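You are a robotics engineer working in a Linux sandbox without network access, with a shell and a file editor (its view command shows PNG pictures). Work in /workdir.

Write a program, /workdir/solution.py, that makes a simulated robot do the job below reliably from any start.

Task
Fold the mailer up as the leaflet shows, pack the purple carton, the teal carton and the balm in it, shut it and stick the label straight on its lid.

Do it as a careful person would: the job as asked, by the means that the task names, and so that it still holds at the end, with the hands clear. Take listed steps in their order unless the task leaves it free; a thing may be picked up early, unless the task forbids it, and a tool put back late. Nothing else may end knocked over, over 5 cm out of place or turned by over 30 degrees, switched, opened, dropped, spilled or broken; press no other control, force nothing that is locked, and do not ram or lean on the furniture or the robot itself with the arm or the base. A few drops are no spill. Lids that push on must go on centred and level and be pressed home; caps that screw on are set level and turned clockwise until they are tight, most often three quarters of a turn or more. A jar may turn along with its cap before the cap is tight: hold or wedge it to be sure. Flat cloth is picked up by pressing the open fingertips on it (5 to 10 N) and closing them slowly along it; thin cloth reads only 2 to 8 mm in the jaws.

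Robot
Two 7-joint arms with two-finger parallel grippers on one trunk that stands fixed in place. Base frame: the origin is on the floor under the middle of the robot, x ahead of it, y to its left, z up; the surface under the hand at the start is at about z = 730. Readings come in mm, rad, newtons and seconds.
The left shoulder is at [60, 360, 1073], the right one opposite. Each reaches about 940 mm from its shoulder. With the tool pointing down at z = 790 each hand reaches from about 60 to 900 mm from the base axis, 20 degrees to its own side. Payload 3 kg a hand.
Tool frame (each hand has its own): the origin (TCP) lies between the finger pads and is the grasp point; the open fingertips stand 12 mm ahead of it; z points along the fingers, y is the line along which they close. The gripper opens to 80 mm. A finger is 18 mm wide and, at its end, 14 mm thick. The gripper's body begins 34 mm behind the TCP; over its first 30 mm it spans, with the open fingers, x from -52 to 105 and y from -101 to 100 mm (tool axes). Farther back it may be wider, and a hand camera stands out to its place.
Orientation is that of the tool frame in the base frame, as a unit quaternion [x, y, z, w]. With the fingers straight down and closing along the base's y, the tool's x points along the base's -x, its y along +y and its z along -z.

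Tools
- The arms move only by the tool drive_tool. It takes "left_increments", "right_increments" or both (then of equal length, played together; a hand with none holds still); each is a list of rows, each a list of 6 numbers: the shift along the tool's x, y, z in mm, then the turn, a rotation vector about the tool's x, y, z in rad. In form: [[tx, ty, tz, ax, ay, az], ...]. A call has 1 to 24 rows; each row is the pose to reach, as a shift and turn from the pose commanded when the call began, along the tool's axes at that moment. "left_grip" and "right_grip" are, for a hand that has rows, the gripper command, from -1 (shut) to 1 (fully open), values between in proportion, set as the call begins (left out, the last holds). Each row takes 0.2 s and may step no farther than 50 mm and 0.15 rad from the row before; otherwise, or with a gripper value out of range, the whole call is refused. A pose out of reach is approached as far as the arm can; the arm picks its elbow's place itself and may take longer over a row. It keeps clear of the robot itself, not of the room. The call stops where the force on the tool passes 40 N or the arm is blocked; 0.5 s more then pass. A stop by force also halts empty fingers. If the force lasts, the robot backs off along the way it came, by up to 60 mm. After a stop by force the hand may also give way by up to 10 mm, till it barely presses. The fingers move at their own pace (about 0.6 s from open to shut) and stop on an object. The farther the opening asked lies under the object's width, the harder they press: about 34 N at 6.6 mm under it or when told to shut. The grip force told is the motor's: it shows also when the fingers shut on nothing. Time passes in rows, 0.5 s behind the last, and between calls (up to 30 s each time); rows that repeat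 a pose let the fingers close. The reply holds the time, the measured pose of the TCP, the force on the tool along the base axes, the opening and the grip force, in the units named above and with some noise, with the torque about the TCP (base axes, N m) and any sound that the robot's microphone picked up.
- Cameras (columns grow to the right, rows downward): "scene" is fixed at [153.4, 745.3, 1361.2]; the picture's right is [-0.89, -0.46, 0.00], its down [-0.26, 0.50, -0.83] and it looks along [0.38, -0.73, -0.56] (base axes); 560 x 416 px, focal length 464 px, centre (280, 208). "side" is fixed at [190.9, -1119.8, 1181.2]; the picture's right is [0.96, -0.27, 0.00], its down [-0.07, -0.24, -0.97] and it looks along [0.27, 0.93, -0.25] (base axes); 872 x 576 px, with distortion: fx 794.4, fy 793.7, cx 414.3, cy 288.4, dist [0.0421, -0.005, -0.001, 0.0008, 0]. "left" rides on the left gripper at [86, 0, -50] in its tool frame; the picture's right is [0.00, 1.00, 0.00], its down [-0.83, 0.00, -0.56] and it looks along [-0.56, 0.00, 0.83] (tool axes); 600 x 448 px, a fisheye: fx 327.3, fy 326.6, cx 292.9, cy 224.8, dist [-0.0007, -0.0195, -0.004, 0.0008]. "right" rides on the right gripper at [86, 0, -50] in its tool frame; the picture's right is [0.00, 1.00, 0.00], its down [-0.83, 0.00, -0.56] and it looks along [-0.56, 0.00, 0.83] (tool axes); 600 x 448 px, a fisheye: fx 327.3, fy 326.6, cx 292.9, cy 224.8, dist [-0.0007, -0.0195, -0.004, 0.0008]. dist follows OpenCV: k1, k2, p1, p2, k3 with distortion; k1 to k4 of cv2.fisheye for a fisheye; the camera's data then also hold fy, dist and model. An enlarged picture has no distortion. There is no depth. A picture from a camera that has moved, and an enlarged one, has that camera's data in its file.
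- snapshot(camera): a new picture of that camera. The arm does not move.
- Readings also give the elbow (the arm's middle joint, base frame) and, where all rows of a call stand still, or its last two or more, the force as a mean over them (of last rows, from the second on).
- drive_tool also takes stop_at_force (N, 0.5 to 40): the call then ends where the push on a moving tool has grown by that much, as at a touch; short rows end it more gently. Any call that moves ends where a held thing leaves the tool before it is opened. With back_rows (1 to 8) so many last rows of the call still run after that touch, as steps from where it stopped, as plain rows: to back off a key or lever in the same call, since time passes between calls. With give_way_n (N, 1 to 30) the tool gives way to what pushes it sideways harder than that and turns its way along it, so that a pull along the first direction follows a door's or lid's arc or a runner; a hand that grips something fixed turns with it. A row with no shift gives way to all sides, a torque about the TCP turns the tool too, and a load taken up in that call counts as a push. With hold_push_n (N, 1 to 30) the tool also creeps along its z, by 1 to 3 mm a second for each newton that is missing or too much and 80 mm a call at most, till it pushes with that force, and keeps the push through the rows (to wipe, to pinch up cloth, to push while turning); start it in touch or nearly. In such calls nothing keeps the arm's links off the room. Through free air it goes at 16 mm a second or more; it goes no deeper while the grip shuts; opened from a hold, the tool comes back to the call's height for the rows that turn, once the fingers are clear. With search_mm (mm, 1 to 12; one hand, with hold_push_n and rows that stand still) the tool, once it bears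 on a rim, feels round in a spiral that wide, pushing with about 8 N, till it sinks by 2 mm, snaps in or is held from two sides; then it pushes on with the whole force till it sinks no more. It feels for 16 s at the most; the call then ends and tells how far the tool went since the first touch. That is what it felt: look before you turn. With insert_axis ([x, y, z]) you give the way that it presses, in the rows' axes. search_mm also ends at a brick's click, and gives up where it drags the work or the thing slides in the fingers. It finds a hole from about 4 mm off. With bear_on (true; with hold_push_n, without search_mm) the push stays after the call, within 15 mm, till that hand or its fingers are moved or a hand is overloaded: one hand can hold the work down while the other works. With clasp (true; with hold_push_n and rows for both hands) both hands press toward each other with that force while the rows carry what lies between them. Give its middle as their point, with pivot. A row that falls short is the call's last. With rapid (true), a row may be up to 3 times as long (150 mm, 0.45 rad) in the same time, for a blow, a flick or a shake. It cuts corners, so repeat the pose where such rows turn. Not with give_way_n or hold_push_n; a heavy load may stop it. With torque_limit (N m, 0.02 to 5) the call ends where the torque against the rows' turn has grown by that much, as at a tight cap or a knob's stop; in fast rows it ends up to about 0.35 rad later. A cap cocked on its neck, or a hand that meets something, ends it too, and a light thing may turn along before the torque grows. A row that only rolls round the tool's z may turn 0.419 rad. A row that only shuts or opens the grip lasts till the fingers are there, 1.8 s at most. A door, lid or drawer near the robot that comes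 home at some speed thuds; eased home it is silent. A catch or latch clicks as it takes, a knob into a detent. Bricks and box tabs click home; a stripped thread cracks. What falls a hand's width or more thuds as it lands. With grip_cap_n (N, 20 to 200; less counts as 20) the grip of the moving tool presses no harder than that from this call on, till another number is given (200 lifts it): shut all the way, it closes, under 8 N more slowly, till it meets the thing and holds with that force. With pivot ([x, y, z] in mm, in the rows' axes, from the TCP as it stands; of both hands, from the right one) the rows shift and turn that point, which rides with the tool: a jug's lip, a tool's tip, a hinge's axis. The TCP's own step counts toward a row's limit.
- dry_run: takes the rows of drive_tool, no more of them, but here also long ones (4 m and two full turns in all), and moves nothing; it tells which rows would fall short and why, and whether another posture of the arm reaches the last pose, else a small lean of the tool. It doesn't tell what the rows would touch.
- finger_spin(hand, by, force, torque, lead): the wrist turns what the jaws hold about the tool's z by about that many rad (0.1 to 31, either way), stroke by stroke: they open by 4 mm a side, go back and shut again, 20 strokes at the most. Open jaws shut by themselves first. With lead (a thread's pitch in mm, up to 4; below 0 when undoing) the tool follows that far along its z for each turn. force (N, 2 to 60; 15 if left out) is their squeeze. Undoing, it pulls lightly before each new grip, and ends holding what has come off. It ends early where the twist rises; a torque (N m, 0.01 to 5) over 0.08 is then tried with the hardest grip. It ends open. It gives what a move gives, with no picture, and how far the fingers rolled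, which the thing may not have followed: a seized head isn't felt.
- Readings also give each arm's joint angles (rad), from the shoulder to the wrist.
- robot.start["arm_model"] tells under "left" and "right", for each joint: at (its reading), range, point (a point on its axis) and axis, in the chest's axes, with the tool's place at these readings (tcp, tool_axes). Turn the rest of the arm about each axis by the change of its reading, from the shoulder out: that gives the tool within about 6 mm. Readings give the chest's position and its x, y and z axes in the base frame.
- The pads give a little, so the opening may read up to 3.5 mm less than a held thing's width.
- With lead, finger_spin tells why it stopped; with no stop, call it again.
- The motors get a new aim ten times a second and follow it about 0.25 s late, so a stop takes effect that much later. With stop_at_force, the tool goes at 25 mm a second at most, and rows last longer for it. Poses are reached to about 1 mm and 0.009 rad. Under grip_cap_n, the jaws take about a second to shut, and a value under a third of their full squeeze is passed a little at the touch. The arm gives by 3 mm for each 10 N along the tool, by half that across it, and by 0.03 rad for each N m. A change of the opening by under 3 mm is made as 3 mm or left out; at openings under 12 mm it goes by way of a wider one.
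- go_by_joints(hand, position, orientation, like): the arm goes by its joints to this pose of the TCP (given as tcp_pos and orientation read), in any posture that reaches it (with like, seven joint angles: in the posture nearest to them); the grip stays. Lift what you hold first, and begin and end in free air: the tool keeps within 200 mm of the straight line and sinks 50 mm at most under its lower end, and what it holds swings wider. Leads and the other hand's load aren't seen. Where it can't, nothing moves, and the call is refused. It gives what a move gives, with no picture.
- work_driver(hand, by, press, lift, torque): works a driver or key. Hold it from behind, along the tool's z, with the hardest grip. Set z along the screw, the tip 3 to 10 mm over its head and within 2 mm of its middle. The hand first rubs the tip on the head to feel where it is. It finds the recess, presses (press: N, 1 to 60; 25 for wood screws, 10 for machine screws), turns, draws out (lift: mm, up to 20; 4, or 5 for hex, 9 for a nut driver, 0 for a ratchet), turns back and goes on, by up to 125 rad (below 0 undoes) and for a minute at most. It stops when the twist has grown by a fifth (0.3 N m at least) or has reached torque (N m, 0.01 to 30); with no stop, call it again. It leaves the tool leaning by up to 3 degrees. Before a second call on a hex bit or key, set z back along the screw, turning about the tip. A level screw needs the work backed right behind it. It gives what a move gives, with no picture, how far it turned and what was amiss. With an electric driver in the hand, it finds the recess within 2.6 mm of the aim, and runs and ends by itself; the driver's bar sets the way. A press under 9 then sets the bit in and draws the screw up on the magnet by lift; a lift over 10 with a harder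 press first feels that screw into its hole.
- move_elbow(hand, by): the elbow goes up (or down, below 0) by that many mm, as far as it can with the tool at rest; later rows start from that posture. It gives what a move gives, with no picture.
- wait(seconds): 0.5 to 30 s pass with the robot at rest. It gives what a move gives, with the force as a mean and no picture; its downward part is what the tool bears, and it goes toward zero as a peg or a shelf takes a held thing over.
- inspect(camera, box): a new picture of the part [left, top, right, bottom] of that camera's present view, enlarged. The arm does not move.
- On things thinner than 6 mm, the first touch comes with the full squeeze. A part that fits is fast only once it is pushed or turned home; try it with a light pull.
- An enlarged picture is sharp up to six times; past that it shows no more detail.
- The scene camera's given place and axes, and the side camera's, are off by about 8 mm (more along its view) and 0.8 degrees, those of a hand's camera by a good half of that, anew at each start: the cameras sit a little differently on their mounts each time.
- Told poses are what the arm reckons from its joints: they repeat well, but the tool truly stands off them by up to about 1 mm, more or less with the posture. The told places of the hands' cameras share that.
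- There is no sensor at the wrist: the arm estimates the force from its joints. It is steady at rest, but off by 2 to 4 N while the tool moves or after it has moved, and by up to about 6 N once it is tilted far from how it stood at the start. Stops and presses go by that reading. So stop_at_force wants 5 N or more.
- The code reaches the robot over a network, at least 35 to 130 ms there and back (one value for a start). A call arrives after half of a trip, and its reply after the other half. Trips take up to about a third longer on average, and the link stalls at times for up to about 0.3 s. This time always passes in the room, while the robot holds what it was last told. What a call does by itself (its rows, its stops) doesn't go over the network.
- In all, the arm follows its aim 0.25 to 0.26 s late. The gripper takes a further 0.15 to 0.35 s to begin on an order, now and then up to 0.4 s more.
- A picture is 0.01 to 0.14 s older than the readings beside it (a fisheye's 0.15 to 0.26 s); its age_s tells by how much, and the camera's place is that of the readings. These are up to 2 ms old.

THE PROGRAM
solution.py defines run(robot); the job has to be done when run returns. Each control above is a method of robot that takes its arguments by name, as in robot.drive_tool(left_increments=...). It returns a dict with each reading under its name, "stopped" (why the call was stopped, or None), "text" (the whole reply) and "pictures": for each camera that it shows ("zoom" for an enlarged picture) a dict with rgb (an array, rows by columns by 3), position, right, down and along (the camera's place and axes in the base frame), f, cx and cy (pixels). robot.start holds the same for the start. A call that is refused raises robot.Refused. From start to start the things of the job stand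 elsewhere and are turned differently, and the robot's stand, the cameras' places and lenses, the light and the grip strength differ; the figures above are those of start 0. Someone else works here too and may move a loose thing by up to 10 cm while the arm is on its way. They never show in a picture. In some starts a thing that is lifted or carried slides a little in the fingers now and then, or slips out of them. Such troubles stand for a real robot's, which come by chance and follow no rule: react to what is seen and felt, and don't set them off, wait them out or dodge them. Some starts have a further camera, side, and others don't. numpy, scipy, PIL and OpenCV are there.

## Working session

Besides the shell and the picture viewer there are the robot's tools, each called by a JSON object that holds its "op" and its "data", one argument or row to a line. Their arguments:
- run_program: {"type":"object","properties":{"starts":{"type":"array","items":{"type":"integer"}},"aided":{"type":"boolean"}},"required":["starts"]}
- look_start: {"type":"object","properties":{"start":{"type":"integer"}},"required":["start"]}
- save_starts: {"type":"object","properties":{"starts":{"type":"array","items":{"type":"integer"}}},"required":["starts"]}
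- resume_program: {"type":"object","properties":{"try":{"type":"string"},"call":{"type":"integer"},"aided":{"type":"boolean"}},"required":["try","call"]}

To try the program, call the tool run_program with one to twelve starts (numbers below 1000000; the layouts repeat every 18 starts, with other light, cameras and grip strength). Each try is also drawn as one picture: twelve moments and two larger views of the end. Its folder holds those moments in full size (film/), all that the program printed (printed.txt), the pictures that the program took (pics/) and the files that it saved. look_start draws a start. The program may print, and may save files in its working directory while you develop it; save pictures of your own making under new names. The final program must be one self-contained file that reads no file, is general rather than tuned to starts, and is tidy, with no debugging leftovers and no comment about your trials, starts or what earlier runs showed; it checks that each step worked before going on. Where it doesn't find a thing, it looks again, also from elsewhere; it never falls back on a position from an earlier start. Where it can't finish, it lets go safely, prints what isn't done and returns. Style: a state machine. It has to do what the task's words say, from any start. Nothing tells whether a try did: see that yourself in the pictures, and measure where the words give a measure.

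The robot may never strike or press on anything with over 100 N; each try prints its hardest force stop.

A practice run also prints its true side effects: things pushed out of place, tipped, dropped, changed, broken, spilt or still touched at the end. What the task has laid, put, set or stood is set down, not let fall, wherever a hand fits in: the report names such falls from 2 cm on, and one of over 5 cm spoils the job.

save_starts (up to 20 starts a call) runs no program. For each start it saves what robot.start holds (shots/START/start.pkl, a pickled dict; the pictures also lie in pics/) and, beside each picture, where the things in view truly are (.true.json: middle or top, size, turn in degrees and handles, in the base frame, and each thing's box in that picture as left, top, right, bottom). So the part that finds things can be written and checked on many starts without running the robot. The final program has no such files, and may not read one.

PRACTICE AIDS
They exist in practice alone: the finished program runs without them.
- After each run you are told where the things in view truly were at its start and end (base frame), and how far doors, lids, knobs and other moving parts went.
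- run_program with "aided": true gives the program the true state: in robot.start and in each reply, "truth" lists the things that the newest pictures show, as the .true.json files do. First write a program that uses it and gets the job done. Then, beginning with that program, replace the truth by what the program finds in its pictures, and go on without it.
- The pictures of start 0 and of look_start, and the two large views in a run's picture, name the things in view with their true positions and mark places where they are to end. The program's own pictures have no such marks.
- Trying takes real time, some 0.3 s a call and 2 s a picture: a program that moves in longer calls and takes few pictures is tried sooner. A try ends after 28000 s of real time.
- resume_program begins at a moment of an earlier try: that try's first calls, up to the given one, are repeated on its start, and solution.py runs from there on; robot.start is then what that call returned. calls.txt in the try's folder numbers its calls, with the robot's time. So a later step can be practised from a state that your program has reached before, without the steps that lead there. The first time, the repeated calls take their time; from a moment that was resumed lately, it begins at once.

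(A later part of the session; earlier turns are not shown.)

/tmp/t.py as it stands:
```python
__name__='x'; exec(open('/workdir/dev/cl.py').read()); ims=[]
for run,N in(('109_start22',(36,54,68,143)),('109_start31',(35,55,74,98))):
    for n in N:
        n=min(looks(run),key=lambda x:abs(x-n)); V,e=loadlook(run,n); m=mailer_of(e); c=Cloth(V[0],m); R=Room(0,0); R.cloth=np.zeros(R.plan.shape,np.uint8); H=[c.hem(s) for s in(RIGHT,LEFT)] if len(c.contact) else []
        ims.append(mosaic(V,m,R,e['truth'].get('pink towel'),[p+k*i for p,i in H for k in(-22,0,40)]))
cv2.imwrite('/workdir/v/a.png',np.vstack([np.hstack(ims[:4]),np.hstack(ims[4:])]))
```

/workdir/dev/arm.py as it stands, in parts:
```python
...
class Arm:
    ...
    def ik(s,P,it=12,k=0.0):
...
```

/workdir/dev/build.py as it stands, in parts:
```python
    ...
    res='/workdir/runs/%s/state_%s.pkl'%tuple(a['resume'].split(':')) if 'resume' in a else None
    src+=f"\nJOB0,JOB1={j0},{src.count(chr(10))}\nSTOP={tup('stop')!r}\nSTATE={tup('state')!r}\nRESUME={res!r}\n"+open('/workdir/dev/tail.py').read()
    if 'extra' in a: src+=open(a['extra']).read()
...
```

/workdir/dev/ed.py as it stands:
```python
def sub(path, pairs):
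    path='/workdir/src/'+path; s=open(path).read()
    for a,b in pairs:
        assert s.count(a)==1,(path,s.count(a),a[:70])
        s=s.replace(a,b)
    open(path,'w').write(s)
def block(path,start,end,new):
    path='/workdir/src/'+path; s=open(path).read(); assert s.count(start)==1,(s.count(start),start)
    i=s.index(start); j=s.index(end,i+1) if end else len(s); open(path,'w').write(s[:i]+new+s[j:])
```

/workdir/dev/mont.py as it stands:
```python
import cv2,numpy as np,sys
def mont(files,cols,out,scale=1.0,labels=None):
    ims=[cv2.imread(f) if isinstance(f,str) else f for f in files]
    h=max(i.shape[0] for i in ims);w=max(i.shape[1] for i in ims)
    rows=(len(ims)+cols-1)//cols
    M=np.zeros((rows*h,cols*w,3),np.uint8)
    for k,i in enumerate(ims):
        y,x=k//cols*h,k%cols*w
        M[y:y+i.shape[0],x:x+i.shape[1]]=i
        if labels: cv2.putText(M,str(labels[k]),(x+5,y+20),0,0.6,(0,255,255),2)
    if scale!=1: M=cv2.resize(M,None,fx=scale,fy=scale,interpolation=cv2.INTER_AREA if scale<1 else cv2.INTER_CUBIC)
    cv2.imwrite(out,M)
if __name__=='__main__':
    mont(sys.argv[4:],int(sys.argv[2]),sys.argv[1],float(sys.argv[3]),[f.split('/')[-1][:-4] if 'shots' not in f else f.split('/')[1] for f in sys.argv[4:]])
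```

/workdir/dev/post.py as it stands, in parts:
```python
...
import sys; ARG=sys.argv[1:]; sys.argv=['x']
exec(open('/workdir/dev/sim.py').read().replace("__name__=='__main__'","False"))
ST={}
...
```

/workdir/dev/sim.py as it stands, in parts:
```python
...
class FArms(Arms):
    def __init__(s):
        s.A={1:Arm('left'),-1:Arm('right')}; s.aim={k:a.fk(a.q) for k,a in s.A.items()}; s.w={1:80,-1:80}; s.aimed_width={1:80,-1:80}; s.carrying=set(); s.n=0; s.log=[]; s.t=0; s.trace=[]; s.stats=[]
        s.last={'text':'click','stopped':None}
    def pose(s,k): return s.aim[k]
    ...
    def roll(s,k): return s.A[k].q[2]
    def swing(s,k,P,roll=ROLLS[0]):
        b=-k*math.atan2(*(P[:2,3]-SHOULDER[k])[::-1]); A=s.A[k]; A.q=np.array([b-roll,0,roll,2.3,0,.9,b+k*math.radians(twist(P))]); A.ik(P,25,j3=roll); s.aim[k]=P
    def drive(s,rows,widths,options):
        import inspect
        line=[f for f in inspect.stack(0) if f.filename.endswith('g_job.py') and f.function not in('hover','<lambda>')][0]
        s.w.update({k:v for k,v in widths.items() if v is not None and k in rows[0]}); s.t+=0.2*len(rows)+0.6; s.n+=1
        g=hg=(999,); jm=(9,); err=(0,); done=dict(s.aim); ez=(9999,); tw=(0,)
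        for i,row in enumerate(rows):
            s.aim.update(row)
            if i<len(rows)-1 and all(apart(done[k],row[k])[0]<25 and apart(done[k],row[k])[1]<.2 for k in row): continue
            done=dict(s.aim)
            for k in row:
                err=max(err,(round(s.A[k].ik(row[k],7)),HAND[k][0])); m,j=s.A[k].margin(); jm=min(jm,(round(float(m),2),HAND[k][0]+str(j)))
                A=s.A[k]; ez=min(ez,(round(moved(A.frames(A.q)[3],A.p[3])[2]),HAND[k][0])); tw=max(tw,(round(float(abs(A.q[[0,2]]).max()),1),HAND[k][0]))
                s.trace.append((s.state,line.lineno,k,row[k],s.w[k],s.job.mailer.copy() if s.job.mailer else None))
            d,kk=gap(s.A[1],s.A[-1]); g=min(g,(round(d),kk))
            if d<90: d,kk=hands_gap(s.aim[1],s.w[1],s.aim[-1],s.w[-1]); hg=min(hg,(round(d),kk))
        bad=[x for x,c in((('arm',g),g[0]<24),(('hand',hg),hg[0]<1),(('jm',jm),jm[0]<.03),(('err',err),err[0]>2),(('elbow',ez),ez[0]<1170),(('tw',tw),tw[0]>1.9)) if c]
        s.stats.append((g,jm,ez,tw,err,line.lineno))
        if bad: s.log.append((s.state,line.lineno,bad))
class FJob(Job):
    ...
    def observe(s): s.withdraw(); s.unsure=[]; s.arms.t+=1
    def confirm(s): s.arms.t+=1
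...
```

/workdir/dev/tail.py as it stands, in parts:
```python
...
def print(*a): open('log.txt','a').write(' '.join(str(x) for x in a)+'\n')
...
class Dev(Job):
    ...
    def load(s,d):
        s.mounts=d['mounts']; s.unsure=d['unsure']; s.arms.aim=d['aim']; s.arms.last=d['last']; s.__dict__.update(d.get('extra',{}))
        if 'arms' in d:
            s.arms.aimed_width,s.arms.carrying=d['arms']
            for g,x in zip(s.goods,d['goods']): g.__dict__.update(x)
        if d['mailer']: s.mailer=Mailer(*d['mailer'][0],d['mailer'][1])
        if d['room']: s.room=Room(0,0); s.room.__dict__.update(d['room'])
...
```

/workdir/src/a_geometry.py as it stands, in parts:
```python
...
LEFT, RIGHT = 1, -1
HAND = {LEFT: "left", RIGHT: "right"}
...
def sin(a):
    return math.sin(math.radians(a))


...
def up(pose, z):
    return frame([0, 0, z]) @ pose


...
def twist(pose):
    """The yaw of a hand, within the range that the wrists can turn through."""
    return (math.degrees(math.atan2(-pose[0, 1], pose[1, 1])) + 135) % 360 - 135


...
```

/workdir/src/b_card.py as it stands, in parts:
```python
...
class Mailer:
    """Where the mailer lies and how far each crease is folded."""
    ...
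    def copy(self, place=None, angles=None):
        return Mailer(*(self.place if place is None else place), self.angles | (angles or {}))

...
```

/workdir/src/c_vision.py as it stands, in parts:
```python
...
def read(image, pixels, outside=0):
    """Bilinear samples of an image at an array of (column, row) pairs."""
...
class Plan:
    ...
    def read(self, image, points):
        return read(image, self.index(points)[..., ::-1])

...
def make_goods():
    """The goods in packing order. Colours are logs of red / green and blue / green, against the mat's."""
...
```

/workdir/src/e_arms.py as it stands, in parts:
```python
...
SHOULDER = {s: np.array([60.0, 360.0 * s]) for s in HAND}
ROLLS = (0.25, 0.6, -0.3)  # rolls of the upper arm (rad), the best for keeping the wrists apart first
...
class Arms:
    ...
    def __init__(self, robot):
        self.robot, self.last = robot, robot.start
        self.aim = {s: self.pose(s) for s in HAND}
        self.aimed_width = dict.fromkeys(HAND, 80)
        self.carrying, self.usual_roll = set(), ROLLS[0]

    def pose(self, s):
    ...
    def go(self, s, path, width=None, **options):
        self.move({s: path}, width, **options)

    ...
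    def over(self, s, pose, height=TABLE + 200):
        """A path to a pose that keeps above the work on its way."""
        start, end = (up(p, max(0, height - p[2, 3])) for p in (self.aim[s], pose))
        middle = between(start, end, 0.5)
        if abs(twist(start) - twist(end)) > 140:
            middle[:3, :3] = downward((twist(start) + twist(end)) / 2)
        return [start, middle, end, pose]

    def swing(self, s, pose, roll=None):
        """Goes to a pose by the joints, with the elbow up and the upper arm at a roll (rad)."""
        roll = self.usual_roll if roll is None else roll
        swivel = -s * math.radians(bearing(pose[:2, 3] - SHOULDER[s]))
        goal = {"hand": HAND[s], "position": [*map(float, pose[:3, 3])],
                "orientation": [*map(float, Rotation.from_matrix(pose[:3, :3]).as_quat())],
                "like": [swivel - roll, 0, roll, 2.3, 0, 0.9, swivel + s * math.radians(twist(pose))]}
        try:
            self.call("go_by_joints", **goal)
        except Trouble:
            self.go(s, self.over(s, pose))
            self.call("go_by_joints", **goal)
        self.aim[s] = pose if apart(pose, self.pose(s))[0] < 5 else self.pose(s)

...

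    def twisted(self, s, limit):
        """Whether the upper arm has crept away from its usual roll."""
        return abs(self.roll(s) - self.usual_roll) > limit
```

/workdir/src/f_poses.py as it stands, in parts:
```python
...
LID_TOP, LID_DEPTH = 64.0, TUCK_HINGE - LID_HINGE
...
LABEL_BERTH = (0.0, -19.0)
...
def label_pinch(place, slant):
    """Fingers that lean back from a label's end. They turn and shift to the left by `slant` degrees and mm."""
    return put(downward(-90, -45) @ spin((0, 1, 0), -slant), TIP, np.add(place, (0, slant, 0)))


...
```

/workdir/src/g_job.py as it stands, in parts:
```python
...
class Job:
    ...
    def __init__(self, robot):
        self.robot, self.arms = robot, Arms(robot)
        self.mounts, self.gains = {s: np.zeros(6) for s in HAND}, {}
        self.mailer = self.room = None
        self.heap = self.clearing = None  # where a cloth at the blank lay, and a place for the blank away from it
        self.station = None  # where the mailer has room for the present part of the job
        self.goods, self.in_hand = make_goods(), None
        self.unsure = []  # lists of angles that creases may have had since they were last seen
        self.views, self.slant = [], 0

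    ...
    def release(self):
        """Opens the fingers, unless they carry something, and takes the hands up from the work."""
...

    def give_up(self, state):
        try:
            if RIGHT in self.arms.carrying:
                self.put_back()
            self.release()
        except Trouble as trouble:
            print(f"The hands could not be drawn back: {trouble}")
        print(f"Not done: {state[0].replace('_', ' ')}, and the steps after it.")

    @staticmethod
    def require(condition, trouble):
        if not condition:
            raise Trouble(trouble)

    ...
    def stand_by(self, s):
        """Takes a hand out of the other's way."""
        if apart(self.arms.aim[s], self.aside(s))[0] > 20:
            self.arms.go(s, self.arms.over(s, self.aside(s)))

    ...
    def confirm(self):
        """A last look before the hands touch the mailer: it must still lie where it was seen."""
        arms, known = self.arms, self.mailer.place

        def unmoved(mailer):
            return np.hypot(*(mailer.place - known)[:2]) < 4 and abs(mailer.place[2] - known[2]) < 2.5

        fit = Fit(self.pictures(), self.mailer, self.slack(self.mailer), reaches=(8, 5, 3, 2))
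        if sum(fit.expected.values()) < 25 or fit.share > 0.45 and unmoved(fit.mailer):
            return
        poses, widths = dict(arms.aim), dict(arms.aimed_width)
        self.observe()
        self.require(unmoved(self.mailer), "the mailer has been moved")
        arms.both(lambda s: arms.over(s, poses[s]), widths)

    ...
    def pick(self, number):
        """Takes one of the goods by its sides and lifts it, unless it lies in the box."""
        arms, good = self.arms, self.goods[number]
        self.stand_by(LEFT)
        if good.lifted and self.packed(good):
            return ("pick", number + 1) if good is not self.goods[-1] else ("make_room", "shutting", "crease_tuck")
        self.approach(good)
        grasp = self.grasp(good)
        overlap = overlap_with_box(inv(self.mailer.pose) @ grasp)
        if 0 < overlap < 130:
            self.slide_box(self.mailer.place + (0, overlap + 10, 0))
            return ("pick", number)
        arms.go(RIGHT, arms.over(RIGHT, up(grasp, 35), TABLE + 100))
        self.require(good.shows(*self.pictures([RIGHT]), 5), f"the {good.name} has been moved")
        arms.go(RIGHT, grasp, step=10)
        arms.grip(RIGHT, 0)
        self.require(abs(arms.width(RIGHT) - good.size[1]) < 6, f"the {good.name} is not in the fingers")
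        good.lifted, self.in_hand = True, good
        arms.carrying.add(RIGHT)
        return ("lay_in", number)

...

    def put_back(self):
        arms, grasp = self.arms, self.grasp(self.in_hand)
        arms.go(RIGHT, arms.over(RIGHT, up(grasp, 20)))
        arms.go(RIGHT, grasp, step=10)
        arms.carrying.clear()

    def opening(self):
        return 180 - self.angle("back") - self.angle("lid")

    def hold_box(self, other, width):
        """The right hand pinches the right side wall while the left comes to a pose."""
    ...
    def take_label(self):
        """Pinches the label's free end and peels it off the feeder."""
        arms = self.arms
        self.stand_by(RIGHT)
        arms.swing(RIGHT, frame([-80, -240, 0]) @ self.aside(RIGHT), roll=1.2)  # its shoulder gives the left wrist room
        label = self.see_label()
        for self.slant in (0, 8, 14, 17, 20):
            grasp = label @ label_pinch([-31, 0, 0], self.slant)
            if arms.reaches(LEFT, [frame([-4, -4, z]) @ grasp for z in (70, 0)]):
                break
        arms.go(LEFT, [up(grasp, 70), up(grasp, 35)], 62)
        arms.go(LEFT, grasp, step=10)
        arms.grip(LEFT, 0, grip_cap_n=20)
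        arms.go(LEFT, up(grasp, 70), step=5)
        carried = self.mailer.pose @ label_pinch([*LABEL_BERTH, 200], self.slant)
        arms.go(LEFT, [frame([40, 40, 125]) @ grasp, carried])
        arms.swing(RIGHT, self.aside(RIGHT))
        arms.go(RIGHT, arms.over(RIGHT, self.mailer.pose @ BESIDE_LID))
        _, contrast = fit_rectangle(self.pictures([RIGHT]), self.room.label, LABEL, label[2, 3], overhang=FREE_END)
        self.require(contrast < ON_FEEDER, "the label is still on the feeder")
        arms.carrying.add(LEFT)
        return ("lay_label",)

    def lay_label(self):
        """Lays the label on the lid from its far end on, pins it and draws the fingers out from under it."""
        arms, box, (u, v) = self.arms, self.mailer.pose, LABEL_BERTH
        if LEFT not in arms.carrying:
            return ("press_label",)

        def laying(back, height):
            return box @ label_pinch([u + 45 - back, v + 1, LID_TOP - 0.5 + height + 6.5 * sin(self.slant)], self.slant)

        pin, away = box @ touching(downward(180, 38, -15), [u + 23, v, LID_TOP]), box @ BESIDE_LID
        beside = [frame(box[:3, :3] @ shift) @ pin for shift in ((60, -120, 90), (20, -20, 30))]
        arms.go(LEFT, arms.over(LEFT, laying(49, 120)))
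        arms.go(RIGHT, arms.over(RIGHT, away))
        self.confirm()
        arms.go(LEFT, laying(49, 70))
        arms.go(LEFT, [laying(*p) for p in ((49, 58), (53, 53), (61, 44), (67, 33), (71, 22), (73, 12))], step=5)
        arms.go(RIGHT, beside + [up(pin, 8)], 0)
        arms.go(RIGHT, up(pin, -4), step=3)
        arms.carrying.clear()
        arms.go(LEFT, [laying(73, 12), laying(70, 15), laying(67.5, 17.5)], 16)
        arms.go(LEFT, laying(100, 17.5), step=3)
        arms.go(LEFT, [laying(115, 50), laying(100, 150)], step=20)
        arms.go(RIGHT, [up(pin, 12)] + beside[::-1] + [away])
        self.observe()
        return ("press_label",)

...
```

```bash
cd /workdir && cat > dev/ltest4.py <<'E'
exec(open('/workdir/dev/t.py').read())
from arm import Arm,gap
np.set_printoptions(precision=2)
L=Arm('left')
for sl in (0,8,14,17,20):
  for x,y in ((441,108),(458,116),(455,140),(455,184),(500,184)):
    m=Mailer(x,y,0); u,v=LABEL_BERTH
    lay=lambda back,h: m.pose@label_pinch([u+45-back,v+1,LID_TOP-.5+h+6.5*sin(sl)],sl)
    path=[lay(*p) for p in ((49,190),(49,120),(49,70),(49,58),(61,44),(73,12),(100,17.5),(115,50),(100,150))]
    o=f'sl{sl} {x},{y}'
    for roll in (-.6,-.3,0,.25,.6,1.0):
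        P=path[0]; b=-math.atan2(*(P[:2,3]-SHOULDER[1])[::-1]); L.q=np.array([b-roll,0,roll,2.3,-1.9,.9,b+math.radians(twist(P))+1.9]); e0=L.ik(P,40,j3=roll); q0=L.q.copy()
        es=[];
        for P in path: es.append(L.ik(P,60))
        o+=f' | {roll}: q5 {q0[4]:.1f} q6 {q0[5]:.2f} e{max(es):.0f}'
    print(o)
E
python dev/ltest4.py; grep -c . /dev/null; for r in runs/1[12]*; do python - $r <<'E'
import sys,glob,pickle
for f in glob.glob(sys.argv[1]+'/state_*.pkl'):
    d=pickle.load(open(f,'rb'))
    if d['state']==('lay_label',) and d['extra'].get('slant'): print(sys.argv[1],d['extra']['slant'],d['mailer'][0].round(),[round(x,2) for x in d['last']['left_joint angles']],d['room']['label'].round()); break
E
done
```

```text
sl0 441,108 | -0.6: q5 -1.6 q6 0.62 e0 | -0.3: q5 -1.5 q6 0.52 e0 | 0: q5 -1.5 q6 0.45 e0 | 0.25: q5 -1.4 q6 0.38 e0 | 0.6: q5 -1.4 q6 0.28 e0 | 1.0: q5 -1.0 q6 0.06 e0
sl0 458,116 | -0.6: q5 -1.6 q6 0.56 e0 | -0.3: q5 -1.6 q6 0.48 e0 | 0: q5 -1.5 q6 0.41 e0 | 0.25: q5 -1.5 q6 0.36 e0 | 0.6: q5 -1.4 q6 0.26 e0 | 1.0: q5 -1.1 q6 0.05 e1
sl0 455,140 | -0.6: q5 -1.6 q6 0.56 e0 | -0.3: q5 -1.6 q6 0.46 e0 | 0: q5 -1.6 q6 0.37 e0 | 0.25: q5 -1.5 q6 0.31 e0 | 0.6: q5 -1.5 q6 0.19 e0 | 1.0: q5 -1.0 q6 -0.05 e8
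sl0 455,184 | -0.6: q5 -1.7 q6 0.51 e0 | -0.3: q5 -1.7 q6 0.39 e0 | 0: q5 -1.7 q6 0.29 e0 | 0.25: q5 -1.6 q6 0.20 e0 | 0.6: q5 -1.6 q6 0.06 e0 | 1.0: q5 -1.7 q6 -0.22 e0
sl0 500,184 | -0.6: q5 -1.7 q6 0.39 e0 | -0.3: q5 -1.7 q6 0.31 e0 | 0: q5 -1.7 q6 0.25 e0 | 0.25: q5 -1.7 q6 0.20 e0 | 0.6: q5 -1.7 q6 0.12 e0 | 1.0: q5 -1.7 q6 -0.05 e0
sl8 441,108 | -0.6: q5 -1.8 q6 0.42 e0 | -0.3: q5 -1.8 q6 0.33 e0 | 0: q5 -1.8 q6 0.25 e0 | 0.25: q5 -1.8 q6 0.18 e0 | 0.6: q5 -1.8 q6 0.08 e0 | 1.0: q5 -2.0 q6 -0.10 e0
sl8 458,116 | -0.6: q5 -1.8 q6 0.37 e0 | -0.3: q5 -1.8 q6 0.28 e0 | 0: q5 -1.8 q6 0.22 e0 | 0.25: q5 -1.8 q6 0.16 e0 | 0.6: q5 -1.9 q6 0.07 e0 | 1.0: q5 -2.1 q6 -0.08 e0
sl8 455,140 | -0.6: q5 -1.9 q6 0.35 e0 | -0.3: q5 -1.9 q6 0.25 e0 | 0: q5 -1.9 q6 0.17 e0 | 0.25: q5 -1.9 q6 0.11 e0 | 0.6: q5 -2.0 q6 0.02 e0 | 1.0: q5 -2.5 q6 -0.10 e0
sl8 455,184 | -0.6: q5 -2.0 q6 0.29 e0 | -0.3: q5 -2.0 q6 0.18 e0 | 0: q5 -2.1 q6 0.09 e0 | 0.25: q5 -2.2 q6 0.03 e0 | 0.6: q5 -2.5 q6 -0.05 e0 | 1.0: q5 -2.9 q6 -0.08 e0
sl8 500,184 | -0.6: q5 -2.0 q6 0.18 e0 | -0.3: q5 -2.1 q6 0.12 e0 | 0: q5 -2.2 q6 0.07 e0 | 0.25: q5 -2.2 q6 0.03 e0 | 0.6: q5 -2.4 q6 -0.02 e0 | 1.0: q5 -2.8 q6 -0.07 e0
sl14 441,108 | -0.6: q5 -2.0 q6 0.27 e0 | -0.3: q5 -2.1 q6 0.19 e0 | 0: q5 -2.1 q6 0.12 e0 | 0.25: q5 -2.2 q6 0.07 e0 | 0.6: q5 -2.4 q6 0.00 e0 | 1.0: q5 -2.9 q6 -0.06 e0
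sl14 458,116 | -0.6: q5 -2.1 q6 0.22 e0 | -0.3: q5 -2.1 q6 0.15 e0 | 0: q5 -2.2 q6 0.10 e0 | 0.25: q5 -2.3 q6 0.05 e0 | 0.6: q5 -2.5 q6 0.00 e0 | 1.0: q5 -2.9 q6 -0.05 e0
sl14 455,140 | -0.6: q5 -2.1 q6 0.20 e3 | -0.3: q5 -2.2 q6 0.12 e0 | 0: q5 -2.3 q6 0.06 e0 | 0.25: q5 -2.5 q6 0.02 e0 | 0.6: q5 -2.8 q6 -0.02 e0 | 1.0: q5 -2.9 q6 -0.04 e0
sl14 455,184 | -0.6: q5 -2.3 q6 0.13 e26 | -0.3: q5 -2.5 q6 0.06 e24 | 0: q5 -2.7 q6 0.01 e21 | 0.25: q5 -2.9 q6 -0.01 e20 | 0.6: q5 -2.9 q6 -0.02 e20 | 1.0: q5 -2.9 q6 -0.02 e20
sl14 500,184 | -0.6: q5 -2.5 q6 0.05 e37 | -0.3: q5 -2.7 q6 0.01 e34 | 0: q5 -2.8 q6 -0.01 e31 | 0.25: q5 -2.9 q6 -0.01 e31 | 0.6: q5 -2.9 q6 -0.02 e31 | 1.0: q5 -2.9 q6 -0.02 e31
sl17 441,108 | -0.6: q5 -2.2 q6 0.21 e2 | -0.3: q5 -2.3 q6 0.13 e0 | 0: q5 -2.4 q6 0.08 e0 | 0.25: q5 -2.5 q6 0.04 e0 | 0.6: q5 -2.7 q6 -0.00 e0 | 1.0: q5 -2.9 q6 -0.02 e0
sl17 458,116 | -0.6: q5 -2.2 q6 0.16 e7 | -0.3: q5 -2.4 q6 0.10 e4 | 0: q5 -2.5 q6 0.06 e0 | 0.25: q5 -2.6 q6 0.03 e0 | 0.6: q5 -2.8 q6 -0.00 e0 | 1.0: q5 -2.9 q6 -0.01 e0
sl17 455,140 | -0.6: q5 -2.3 q6 0.13 e21 | -0.3: q5 -2.5 q6 0.07 e17 | 0: q5 -2.6 q6 0.03 e14 | 0.25: q5 -2.8 q6 0.01 e11 | 0.6: q5 -2.9 q6 -0.00 e10 | 1.0: q5 -2.9 q6 -0.00 e10
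sl17 455,184 | -0.6: q5 -2.5 q6 0.07 e54 | -0.3: q5 -2.8 q6 0.03 e53 | 0: q5 -2.9 q6 0.01 e53 | 0.25: q5 -2.9 q6 0.01 e53 | 0.6: q5 -2.9 q6 0.00 e53 | 1.0: q5 -2.9 q6 0.00 e53
sl17 500,184 | -0.6: q5 -2.8 q6 0.01 e2 | -0.3: q5 -2.9 q6 0.01 e2 | 0: q5 -2.9 q6 -0.00 e2 | 0.25: q5 -2.9 q6 -0.01 e2 | 0.6: q5 -2.9 q6 -0.01 e2 | 1.0: q5 -2.9 q6 -0.01 e2
sl20 441,108 | -0.6: q5 -2.4 q6 0.15 e19 | -0.3: q5 -2.5 q6 0.09 e16 | 0: q5 -2.7 q6 0.05 e13 | 0.25: q5 -2.8 q6 0.03 e10 | 0.6: q5 -2.9 q6 0.02 e9 | 1.0: q5 -2.9 q6 0.02 e9
sl20 458,116 | -0.6: q5 -2.5 q6 0.11 e32 | -0.3: q5 -2.6 q6 0.06 e29 | 0: q5 -2.8 q6 0.04 e26 | 0.25: q5 -2.9 q6 0.03 e24 | 0.6: q5 -2.9 q6 0.02 e24 | 1.0: q5 -2.9 q6 0.02 e24
sl20 455,140 | -0.6: q5 -2.6 q6 0.09 e48 | -0.3: q5 -2.8 q6 0.05 e48 | 0: q5 -2.9 q6 0.03 e48 | 0.25: q5 -2.9 q6 0.03 e48 | 0.6: q5 -2.9 q6 0.02 e48 | 1.0: q5 -2.9 q6 0.02 e48
sl20 455,184 | -0.6: q5 -2.8 q6 0.04 e11 | -0.3: q5 -2.9 q6 0.03 e11 | 0: q5 -2.9 q6 0.02 e11 | 0.25: q5 -2.9 q6 0.02 e11 | 0.6: q5 -2.9 q6 0.02 e11 | 1.0: q5 -2.9 q6 0.02 e11
sl20 500,184 | -0.6: q5 -2.9 q6 0.02 e3 | -0.3: q5 -2.9 q6 0.01 e3 | 0: q5 -2.9 q6 0.00 e3 | 0.25: q5 -2.9 q6 -0.00 e3 | 0.6: q5 -2.9 q6 -0.00 e3 | 1.0: q5 -2.9 q6 -0.00 e3
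0
runs/119_start173 8 [453. 118.  -1.] [0.61, -0.09, -0.08, 2.62, -2.15, 0.28, 0.96] [ 354. -224.   18.]
runs/120_start165 8 [457. 118.  -0.] [0.76, -0.08, -0.24, 2.61, -2.13, 0.28, 0.93] [ 418. -308.    5.]
runs/120_start191 8 [448. 116.  -0.] [0.57, -0.1, -0.04, 2.62, -2.13, 0.28, 0.95] [ 353. -224.   18.]
runs/121_start167 17 [457. 112.   0.] [0.63, -0.07, -0.11, 2.56, -2.64, 0.2, 1.44] [ 307. -258.   16.]
runs/122_start221 17 [457. 116.  -0.] [0.63, -0.07, -0.12, 2.56, -2.72, 0.2, 1.5] [ 306. -258.   16.]
runs/125_start237 8 [454. 121.  -0.] [0.02, -0.24, 0.07, 2.53, 0.02, 0.85, -1.32] [ 419. -308.    7.]
```

```bash
cd /workdir && grep -h " dry " runs/122_start221/moves.txt runs/121_start167/moves.txt runs/120_start191/moves.txt runs/125_start237/moves.txt | cut -c1-200; grep -A22 "take_label" runs/122_start221/moves.txt | tail -32 | cut -c1-170; grep -h "rect" runs/125*/moves.txt | awk '{print $NF}' | sort -n | tr '\n' ' '
```

```text
491 813 dry left hand would fall short: row 1, 2 (row 1: the arm would meet the other arm; short by 37.0 mm and 0.279 rad; no clear 
492 813 dry left hand would fall short: row 1, 2 (row 1: the arm would meet the other arm; short by 24.0 mm and 0.175 rad; no clear 
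493 813 dry left hand would fall short: row 1, 2 (row 1: the arm would meet the other arm; short by 4.0 mm and 0.017 rad; no clear p
494 813 dry every row is in reach
492 800 dry left hand would fall short: row 1, 2 (row 1: the arm would meet the other arm; short by 37.0 mm and 0.279 rad; no clear 
493 800 dry left hand would fall short: row 1, 2 (row 1: the arm would meet the other arm; short by 24.0 mm and 0.175 rad; no clear 
494 800 dry left hand would fall short: row 1, 2 (row 1: the arm would meet the other arm; short by 5.0 mm and 0.035 rad; no clear p
495 800 dry every row is in reach
715 1122 dry left hand would fall short: row 1, 2 (row 1: the arm would meet the other arm; short by 13.0 mm and 0.087 rad; another p
716 1122 dry every row is in reach
554 892 dry left hand would fall short: row 1, 2 (row 1: the arm would meet the other arm; short by 14.0 mm and 0.105 rad; another p
555 892 dry every row is in reach
492 813 dry left hand would fall short: row 1, 2 (row 1: the arm would meet the other arm; short by 24.0 mm and 0.175 rad; no clear 
493 813 dry left hand would fall short: row 1, 2 (row 1: the arm would meet the other arm; short by 4.0 mm and 0.017 rad; no clear p
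494 813 dry every row is in reach
495 815 take_label 768  L[-183 -367 110] F[1 2 -1] w61.7
496 817 take_label 769  L[-183 -368 76] F[1 1 -2] w61.7
497 820 take_label 770  L[-185 -368 82] F[-2 4 12] w4.6
498 823 take_label 771  L[-182 -367 145] F[0 2 -3] w0.3
499 826 take_label 773  L[-1 -2 201] F[0 1 -1] w0.3
500 829 take_label 774  R[28 -676 308] F[1 0 1] w79.9 q[-0.51, -0.22, 0.07, 2.37, 0.02, 0.99, -1.33]
501 833 take_label 775  R[120 -210 215] F[0 1 2] w79.9
502 834 pictures 82 
   rect [306.1 -257.6 15.8] 0.00
504 836 lay_label 792  L[-3 -1 185] F[0 1 -1] w0.3
505 837 lay_label 793  R[120 -210 215] F[0 1 2] w79.9
506 838 pictures 82 
509 839 lay_label 795  L[-5 -2 136] F[1 1 -1] w0.3
510 843 lay_label 796  L[-28 -1 78] F[1 2 1] w0.3
511 847 lay_label 797  R[18 -7 80] F[-2 1 1] w0.0
512 848 lay_label 798  R[18 -6 72] F[-4 -2 8] w0.0
513 850 lay_label 800  L[-23 -1 83] F[1 2 -1] w16.5
514 853 lay_label 801  L[-55 -1 83] F[1 2 -2] w16.5
515 855 lay_label 802  L[-55 -2 216] F[-1 2 -1] w16.5
516 859 lay_label 803  R[120 -210 215] F[-1 1 1] w0.0
517 862 withdraw 105  L[38 200 260] F[2 1 -1] w79.5 R[42 -200 260] F[-1 2 0] w79.9
518 865 withdraw 108  L[38 199 260] F[1 0 -1] w79.5 q[0.04, -0.23, 0.07, 2.52, 0.02, 0.85, -1.31]
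519 867 withdraw 108  R[41 -200 260] F[0 1 1] w79.9 q[0.01, -0.01, 0.55, 2.27, 0.01, 0.88, -0.84]
520 868 pictures 82 
   rect [456.3 98.8 -0.3] 0.33
523 873 press_label 817  R[38 -17 104] F[0 0 1] w17.8
524 874 press_label 819  R[38 -18 72] F[0 0 0] w17.8
525 875 press_label 820  R[38 -17 66] F[-3 -4 13] w17.5
526 876 press_label 821  R[38 -18 83] F[0 0 1] w17.8
0.00 0.00 0.00 0.05 0.05 0.05 0.06 0.06 0.10 0.11 0.13 0.13 0.14 0.14 0.15 0.16 0.18 0.18 0.19 0.21 0.23 0.24 0.24 0.24 0.25 0.25 0.25 0.27 0.27 0.27 0.28 0.28 0.28 0.29 0.29 0.30 0.31 0.31 0.31 0.31 0.32 0.34 0.34 0.49 0.50 0.50 0.50 0.51 0.51 0.51 0.52 0.52 0.53 0.53 0.53 0.53 0.54 0.54 0.54 0.54 0.54 0.55 0.55 0.55 0.55 0.55 0.55 0.56 0.56 0.56 0.57 0.57 0.58 0.58 0.59 0.59 0.59 0.59 0.60 0.60 0.62 0.62 0.62 0.62 0.62 0.62 0.63 0.63 0.63 0.63 0.63 0.63 0.64 0.64 0.65 0.65 0.65 0.66 0.66 0.66 0.67 0.67 0.67 0.67 0.68 0.68 0.68 0.68 0.69 0.70 0.71 0.73 0.73 0.74 0.75 0.75 0.76 0.76 0.77 0.77 0.78 0.78 0.79 0.79 0.79 0.83 0.83 0.84 0.85 0.85 0.87 0.88 0.88 0.88 0.89 0.90 0.91 0.92 0.92 0.95 0.96 1.01 1.01 1.04 1.06 1.06 1.08 1.09 1.09 1.10 1.11 1.11 1.11 1.12 1.12 1.14 1.15 1.15 1.15 1.17 1.18 1.21 1.22 1.24 1.24 1.25 1.25 1.26 1.26 1.27 1.27 1.28 1.28 1.30 1.30 1.31 1.31 
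```

```bash
cd /workdir && cat src/d_room.py
```

```text
# ---------------------------------------------------------------------------- finding work space

SHELF = 185.0  # what overhangs the table must end before the robot's own shelf
NEAREST = 345.0  # a hand that points down comes no closer to the robot
CLOTH_AREA = 100.0 ** 2  # the least that a cloth covers
FOLDS = 25.0  # mean height of a crumpled cloth
BLANK = [panel.outline for panel in PANELS.values()]

# For each part of the job: the table that the mailer needs, where fingertips reach down to the table
# beside it, what the hands sweep at a low height, and where the arms reach it best.
SPACE = {
    "front": (BLANK, [], [rectangle(-130, 190, -170, 190)], (470, 135)),
    "lid": (BLANK, [rectangle(183, 213, 141, 168), rectangle(183, 213, -168, -141)],
            [rectangle(95, 300, -190, 190), rectangle(180, 220, -268, 268)], (470, 125)),
    "sides": ([rectangle(-63, 63, -232, 232), rectangle(-63, 252, -92, 92)], [],
              [rectangle(-105, 105, -248, 248), rectangle(100, 190, -180, 180)], (478, 125)),
    "shutting": ([rectangle(-65, 240, -100, 100), rectangle(240, 290, 0, 80)], [],
                 [rectangle(-195, 240, -130, 100), rectangle(60, 235, -230, -100)], (460, 115)),
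}


def grown(mask, cells):
    change = cv2.dilate if cells > 0 else cv2.erode
    return change(mask.astype(np.uint8), np.ones((2 * abs(cells) + 1,) * 2, np.uint8))


def opened(mask, cells):
    return cv2.morphologyEx(mask.astype(np.uint8), cv2.MORPH_OPEN, np.ones((cells, cells), np.uint8))


class Cloth:
    """A cloth of the board's colour beside the flat blank: its middle, and where it meets the blank's rim."""

    def __init__(self, view, blank):
        self.plan, self.blank = Plan(150, 900, -150, 750, 3), blank
        self.patch = self.largest_patch(view, TABLE + CARD)
        shade = self.plan.from_above([view], TABLE + FOLDS, lambda _: view.tone[..., 0])
        folds = np.hypot(*np.gradient(shade)) * grown(self.largest_patch(view, TABLE + FOLDS), -2)
        self.middle = np.tensordot(folds, self.plan.points) / (folds.sum() + 1e-9)
        rim, outward = (np.vstack([getattr(panel, part) for panel in PANELS.values()]) for part in ("rim", "outward"))
        beyond = [moved(blank.pose, at_height(rim + distance * outward, 0))[:, :2] for distance in (0, 7, 14)]
        touched = self.plan.read(self.patch, beyond[1:]).min(0) > 0.5
        self.contact, self.outward = beyond[0][touched], (beyond[1] - beyond[0])[touched]

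    def largest_patch(self, view, z):
        pink = self.plan.from_above([view], z, lambda _: (view.chroma > PINK) * (1 - view.silhouette(self.blank)))
        _, labels, stats, _ = cv2.connectedComponentsWithStats(opened(pink > 0.5, 3))
        largest = labels == 1 + np.argmax([*stats[1:, cv2.CC_STAT_AREA], CLOTH_AREA / self.plan.cell ** 2])
        return grown(grown(largest, 4), -4).astype(np.float32)

    def hem(self, side):
        """The nearest point of the hem on one side of the contact with room for the fingers, and the way inward."""
        plan, contact = self.plan, self.contact.mean(0)
        border = self.patch > grown(self.patch, -1)
        inward = np.dstack(np.gradient(cv2.GaussianBlur(self.patch, (0, 0), 2)))[border]
        inward /= np.linalg.norm(inward, axis=1, keepdims=True) + 1e-9
        points, gap = plan.points[border], plan.gap(plan.under(self.blank))
        room = np.min([plan.read(gap, points + depth * inward) for depth in (-22, 0, 20, 40)], 0)
        across = (points - contact) @ ((self.middle - contact)[::-1] * (-side, side))
        best = np.argmin(np.linalg.norm(points - contact, axis=1) + 1000 * ((room < 13) | (across < 0)))
        return points[best], inward[best]

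    def peeling(self, side):
        """Poses that pinch the hem beside the contact and peel it up along the rim."""
        point, inward = self.hem(side)
        nearest = np.argsort(np.linalg.norm(self.contact - point, axis=1))[:3]
        along = heading(bearing(self.outward[nearest].sum(0)) + 90)
        along *= np.sign(along @ inward)
        places = [[*point + 7 * inward + distance * along, TABLE + z]
                  for distance, z in ((0, 0), (0, 10), (8, 26), (25, 38), (60, 48), (130, 55))]
        return [put(downward(bearing(inward) % 180 - 90), TIP, [max(x, NEAREST), y, z]) for x, y, z in places]


class Room:
    """A map of what stands around the mailer."""

    def __init__(self, edge, label):
        self.edge, self.label = edge, label
        self.plan = Plan(60, 1100, -450, 750, 5)
        self.mat, self.lain, self.pink = np.zeros((3, *self.plan.shape), bool)
        self.cloth = self.things = self.tall_things = None

    def update(self, views, mailer):
        """Free is where the mat has been seen, where the mailer has lain, and before the table's edge."""
        plan, x = self.plan, self.plan.points[..., 0]
        green, seen = plan.tally(views, TABLE, lambda view: view.chroma < GREEN)
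        pink, _ = plan.tally(views, TABLE, lambda view: view.chroma > 2 * PINK)
        self.mat |= green >= np.clip(seen - 1, 1, 2)
        covered = grown(plan.under(mailer), 1) > 0
        self.lain |= covered
        self.pink = np.where(seen > 0, (pink > 0.6 * seen) & ~covered, self.pink)
        taken = opened(~self.mat & ~self.lain & (x > self.edge + 25), 4)
        self.cloth = np.zeros(plan.shape, np.uint8)
        for contour in cv2.findContours(opened(taken * self.pink, 5), cv2.RETR_EXTERNAL, cv2.CHAIN_APPROX_SIMPLE)[0]:
            if cv2.contourArea(contour) * plan.cell ** 2 > CLOTH_AREA:
                cv2.fillConvexPoly(self.cloth, cv2.convexHull(contour), 1)
        feeder = plan.paint([moved(on_table(*self.label), at_height(FEEDER, 0))])
        self.things = self.nearness(taken | self.cloth | feeder | (x < SHELF))
        self.tall_things = self.nearness(feeder | grown(self.cloth, -4))

    def forget_under(self, cloth):
        """What a cloth covers now is no longer free."""
        bare = cloth.plan.read(cloth.patch, self.plan.points) < 0.5
        self.mat, self.lain = self.mat & bare, self.lain & bare

    def distance(self, point):
        return np.linalg.norm(self.plan.points - point[:2], axis=2)

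    def nearness(self, taken):
        return np.exp(-self.plan.gap(taken) / 8) + np.minimum(self.plan.gap(1 - taken), 50) / 5

    def crowding(self, shape, yaw):
        """For each place of a shape, how much it comes near or into other things."""
        return self.plan.sweep(self.things, self.plan.stamp(shape, yaw), outside=10)

    def cheapest(self, cost, yaw):
        return np.array([*self.plan.points[np.unravel_index(cost.argmin(), cost.shape)], yaw])

    def best_place(self, part, x_range=(0, np.inf)):
        """A place, square to the robot, with room for a part of the job and near to where the arms work best."""
        table, tips, hands, wish = SPACE[part]
        x, y = np.moveaxis(self.plan.points, 2, 0)
        cost = self.crowding(table, 0) + self.plan.sweep(self.tall_things, self.plan.stamp(hands, 0))
        cost += 4 * sum(self.crowding([tip], 0) for tip in tips)
        cost += ((x - wish[0]) / 8) ** 2 + ((y - wish[1]) / 22) ** 2
        cost[(x < x_range[0]) | (x > x_range[1])] = np.inf
        return self.cheapest(cost, 0.0)

    def cloth_body(self):
        """Points that span the cloth."""
        return np.vstack([self.plan.level(TABLE + z)[grown(self.cloth, cells) > 0] for z, cells in ((0, 2), (50, -4))])

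    def cloth_near(self, blank):
        return (self.cloth * (self.plan.gap(self.plan.under(blank)) < 30)).any()

    def way_out(self, blank, contact):
        """A place for the blank that is clear of the points at which something touches it."""
        yaw = blank.place[2]
        touched = np.min([self.distance(point) for point in contact], 0) < 45
        covered = self.plan.sweep(self.nearness(touched.astype(np.uint8)), self.plan.stamp(BLANK, yaw))
        cost = self.crowding(BLANK, yaw) + 0.3 * covered + 0.3 * self.distance(blank.place)
        cost[self.plan.points[..., 0] < self.edge + 100] = np.inf
        return self.cheapest(cost, yaw)

    def route(self, start, goal):
        """Places that take the flat blank to a goal: first into the clear, then turning bit by bit."""
        turn = wrap(goal[2] - start[2])
        steps = math.ceil(abs(turn) / 9)
        places = [np.array([*start[:2], goal[2] - turn])]
        for k in range(steps if steps > 1 else 0):
            yaw = goal[2] - turn * (1 - k / steps)
            here = places[-1]
            swung = here[:2] + 50 * (heading(here[2]) - heading(yaw))
            cost = self.crowding(BLANK, yaw) + 0.5 * self.distance(swung) + 0.3 * self.distance(goal)
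            places.append(self.cheapest(cost, yaw))
        return places + [goal]
```

```bash
cd /workdir && for r in runs/125_start*; do python - $r <<'E'
import sys,re
L=open(sys.argv[1]+'/moves.txt').read().split('\n'); o=[]; last=''
for l in L:
    w=l.split()
    if not w: continue
    if w[0].isdigit() and w[2]!='pictures': last=w[2]+w[3]
    if w[0]=='rect' and (last.startswith('pick') or last.startswith('approach')): o.append((last,w[-1]))
print(sys.argv[1][9:],' '.join((a[0]+a[-2:]+':' if i==0 or a!=o[i-1][0] else '')+b for i,(a,b) in enumerate(o)))
E
done; grep -h "moved\|not found\|not in" runs/125*/log.txt
```

```text
start10 a82:0.53 0.50 a84:0.79 p14:1.01 a82:0.56 0.55 a84:0.88 p14:1.18 a82:0.51 0.55 a84:0.59 p14:0.92
start217 a82:0.57 0.58 a84:0.60 p14:1.01 a82:0.53 0.50 a84:0.66 p14:1.10 a82:0.53 0.63 a84:0.56 p14:0.88
start232 a82:0.62 0.59 a84:0.76 p14:0.65 a82:0.84 0.83 a84:0.79 p14:0.66 a82:0.14 0.19 0.27 0.28 0.25 0.24 0.62 0.59 a84:0.57 p14:0.68
start237 a82:0.62 0.63 a84:0.50 p14:1.11 a82:0.83 0.85 a84:0.63 p14:1.06 a82:0.54 0.56 a84:0.53 p14:0.87
start240 a82:0.64 0.63 a84:0.68 p14:0.77 a82:0.67 0.69 a84:0.75 p14:0.74 a82:0.63 0.23 0.27 0.16 0.14 0.11 0.51 0.54 a84:0.75 p14:0.88
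start243 a82:0.67 0.67 a84:0.78 p14:0.76 a82:0.52 0.52 a84:0.78 p14:0.68 a82:0.64 0.24 0.28 0.21 0.10 0.13 0.59 0.58 a84:0.71 a82:0.62 0.18 0.25 0.18 0.15 0.13 0.55 0.55 a84:0.70 p14:0.77
start244 a82:0.66 0.62 a84:0.85 p14:1.11 a82:0.62 0.60 a84:0.90 p14:1.14 a82:0.65 0.63 a84:0.68 p14:0.91
start247 a82:0.55 0.54 a84:0.65 p14:0.89 a82:0.54 0.54 a84:0.73 p14:0.96 a82:0.51 0.49 a84:0.55 p14:0.79
```

```bash
cd /workdir && cp -r src bak/src_125b && python - <<'E'
exec(open('/workdir/dev/ed.py').read())
sub('e_arms.py',[
("        self.carrying, self.usual_roll = set(), ROLLS[0]\n","        self.carrying = {}  # for each hand that carries something, the pose at which it took it\n        self.usual_roll = ROLLS[0]\n"),
('''    def swing(self, s, pose, roll=None):
        """Goes to a pose by the joints, with the elbow up and the upper arm at a roll (rad)."""''','''    def swing(self, s, pose, roll=None, forearm=0.0):
        """Goes to a pose by the joints, with the elbow up and the upper arm and the forearm at their rolls (rad)."""'''),
('''[swivel - roll, 0, roll, 2.3, 0, 0.9, swivel + s * math.radians(twist(pose))]''','''[swivel - roll, 0, roll, 2.3, forearm, 0.9, swivel + s * math.radians(twist(pose)) - forearm]'''),
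('''    def twisted(self, s, limit):''','''    def forearm(self, s):
        return self.last[HAND[s] + "_joint angles"][4]

    def twisted(self, s, limit):'''),
])
sub('g_job.py',[
("        self.goods, self.in_hand = make_goods(), None\n","        self.goods = make_goods()\n"),
('''        try:
            if RIGHT in self.arms.carrying:
                self.put_back()
            self.release()
        except Trouble as trouble:
            print(f"The hands could not be drawn back: {trouble}")
''','''        for action in (self.put_back, self.release):
            try:
                action()
            except Trouble as trouble:
                print(f"letting go: {trouble}")
'''),
('''    def give_up(self, state):''','''    def put_back(self):
        """Takes what a hand carries back to where it was taken."""
        arms = self.arms
        for s, grasp in list(arms.carrying.items()):
            self.stand_by(-s)
            arms.go(s, arms.over(s, up(grasp, 20)))
            arms.go(s, grasp, step=10)
            arms.carrying.clear()

    def give_up(self, state):'''),
('''    def put_back(self):
        arms, grasp = self.arms, self.grasp(self.in_hand)
        arms.go(RIGHT, arms.over(RIGHT, up(grasp, 20)))
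        arms.go(RIGHT, grasp, step=10)
        arms.carrying.clear()

''',''),
('''        good.lifted, self.in_hand = True, good
        arms.carrying.add(RIGHT)
''','''        good.lifted, arms.carrying[RIGHT] = True, grasp
'''),
("        arms.carrying.add(LEFT)\n","        arms.carrying[LEFT] = grasp\n"),
('''        def unmoved(mailer):
            return np.hypot(*(mailer.place - known)[:2]) < 4 and abs(mailer.place[2] - known[2]) < 2.5
''','''        def unmoved(mailer, tolerance):
            return np.hypot(*(mailer.place - known)[:2]) < tolerance and abs(mailer.place - known)[2] < 0.6 * tolerance
'''),
('''fit.share > 0.45 and unmoved(fit.mailer):
            return
        poses, widths = dict(arms.aim), dict(arms.aimed_width)
        self.observe()
        self.require(unmoved(self.mailer), "the mailer has been moved")
''','''fit.share > 0.45 and unmoved(fit.mailer, min(5 + 2 * fit.doubt, 11)):
            return
        poses, widths, rolls = dict(arms.aim), dict(arms.aimed_width), {s: arms.roll(s) for s in HAND}
        self.observe()
        self.require(unmoved(self.mailer, 4), "the mailer has been moved")
        for s in HAND:
            if abs(arms.roll(s) - rolls[s]) > 0.7:
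                arms.swing(s, arms.aim[s], rolls[s])
'''),
('''        arms.go(LEFT, arms.over(LEFT, laying(49, 120)))
        arms.go(RIGHT, arms.over(RIGHT, away))
        self.confirm()
        arms.go(LEFT, laying(49, 70))
''','''        arms.go(RIGHT, arms.over(RIGHT, away))
        self.confirm()
        if arms.forearm(LEFT) > -1:  # the wrist bends far enough to one side only
            arms.swing(LEFT, laying(49, 160), roll=0, forearm=-2)
        arms.go(LEFT, [laying(49, 120), laying(49, 70)])
'''),
])
s=open('/workdir/dev/tail.py').read()
s=s.replace("s.arms.aimed_width,s.arms.carrying=d['arms']\n","s.arms.aimed_width,s.arms.carrying=d['arms']\n            if isinstance(s.arms.carrying,set): s.arms.carrying={k:None for k in s.arms.carrying}\n")
open('/workdir/dev/tail.py','w').write(s)
s=open('/workdir/dev/sim.py').read()
s=s.replace("s.carrying=set()","s.carrying={}").replace("    def swing(s,k,P,roll=ROLLS[0]):","    def forearm(s,k): return s.A[k].q[4]\n    def swing(s,k,P,roll=ROLLS[0],forearm=0):").replace("2.3,0,.9,b+k*math.radians(twist(P))]","2.3,forearm,.9,b+k*math.radians(twist(P))-forearm]")
open('/workdir/dev/sim.py','w').write(s)
E
awk 'length>120' src/*.py; python dev/sim.py 3 | head -20; cat dev/build.py
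```

```text
== 3 [(450, 115), (475, 50), (475, 80), (475, 80), (460, 115), (460, 115)] t=657 calls=288
   fold_ears 1 480 jm(0.0,l7) err(18,l)
   fold_ears 1 183 jm(0.0,l7)
   shut_lid 731 elbow(1160,r)
   shut_lid 732 elbow(1169,r)
"build.py final | [stop=state] [resume=TRY:N] [state=...] [extra=file]"
import sys,glob
a=dict(x.split('=',1) for x in sys.argv[1:] if '=' in x); F=sorted(glob.glob('/workdir/src/*.py')); parts=[open(f).read() for f in F]; src=''.join(parts)
if 'final' not in sys.argv:
    j0=sum(p.count('\n') for p in parts[:-1]); tup=lambda k:eval('('+a[k]+',)') if k in a else None
    res='/workdir/runs/%s/state_%s.pkl'%tuple(a['resume'].split(':')) if 'resume' in a else None
    src+=f"\nJOB0,JOB1={j0},{src.count(chr(10))}\nSTOP={tup('stop')!r}\nSTATE={tup('state')!r}\nRESUME={res!r}\n"+open('/workdir/dev/tail.py').read()
    if 'extra' in a: src+=open(a['extra']).read()
open('/workdir/solution.py','w').write(src); compile(src,'s','exec')
```

```bash
cd /workdir && cat > dev/x_alarm.py <<'E'

_Fit=Fit
class Fit(_Fit):
    def __init__(s,*a,**k):
        _Fit.__init__(s,*a,**k)
        if k.get('reaches')==(8,5,3,2): s.share=0
E
python dev/build.py resume=125_start237:564 extra=dev/x_alarm.py && echo ok
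```

```text
ok
```

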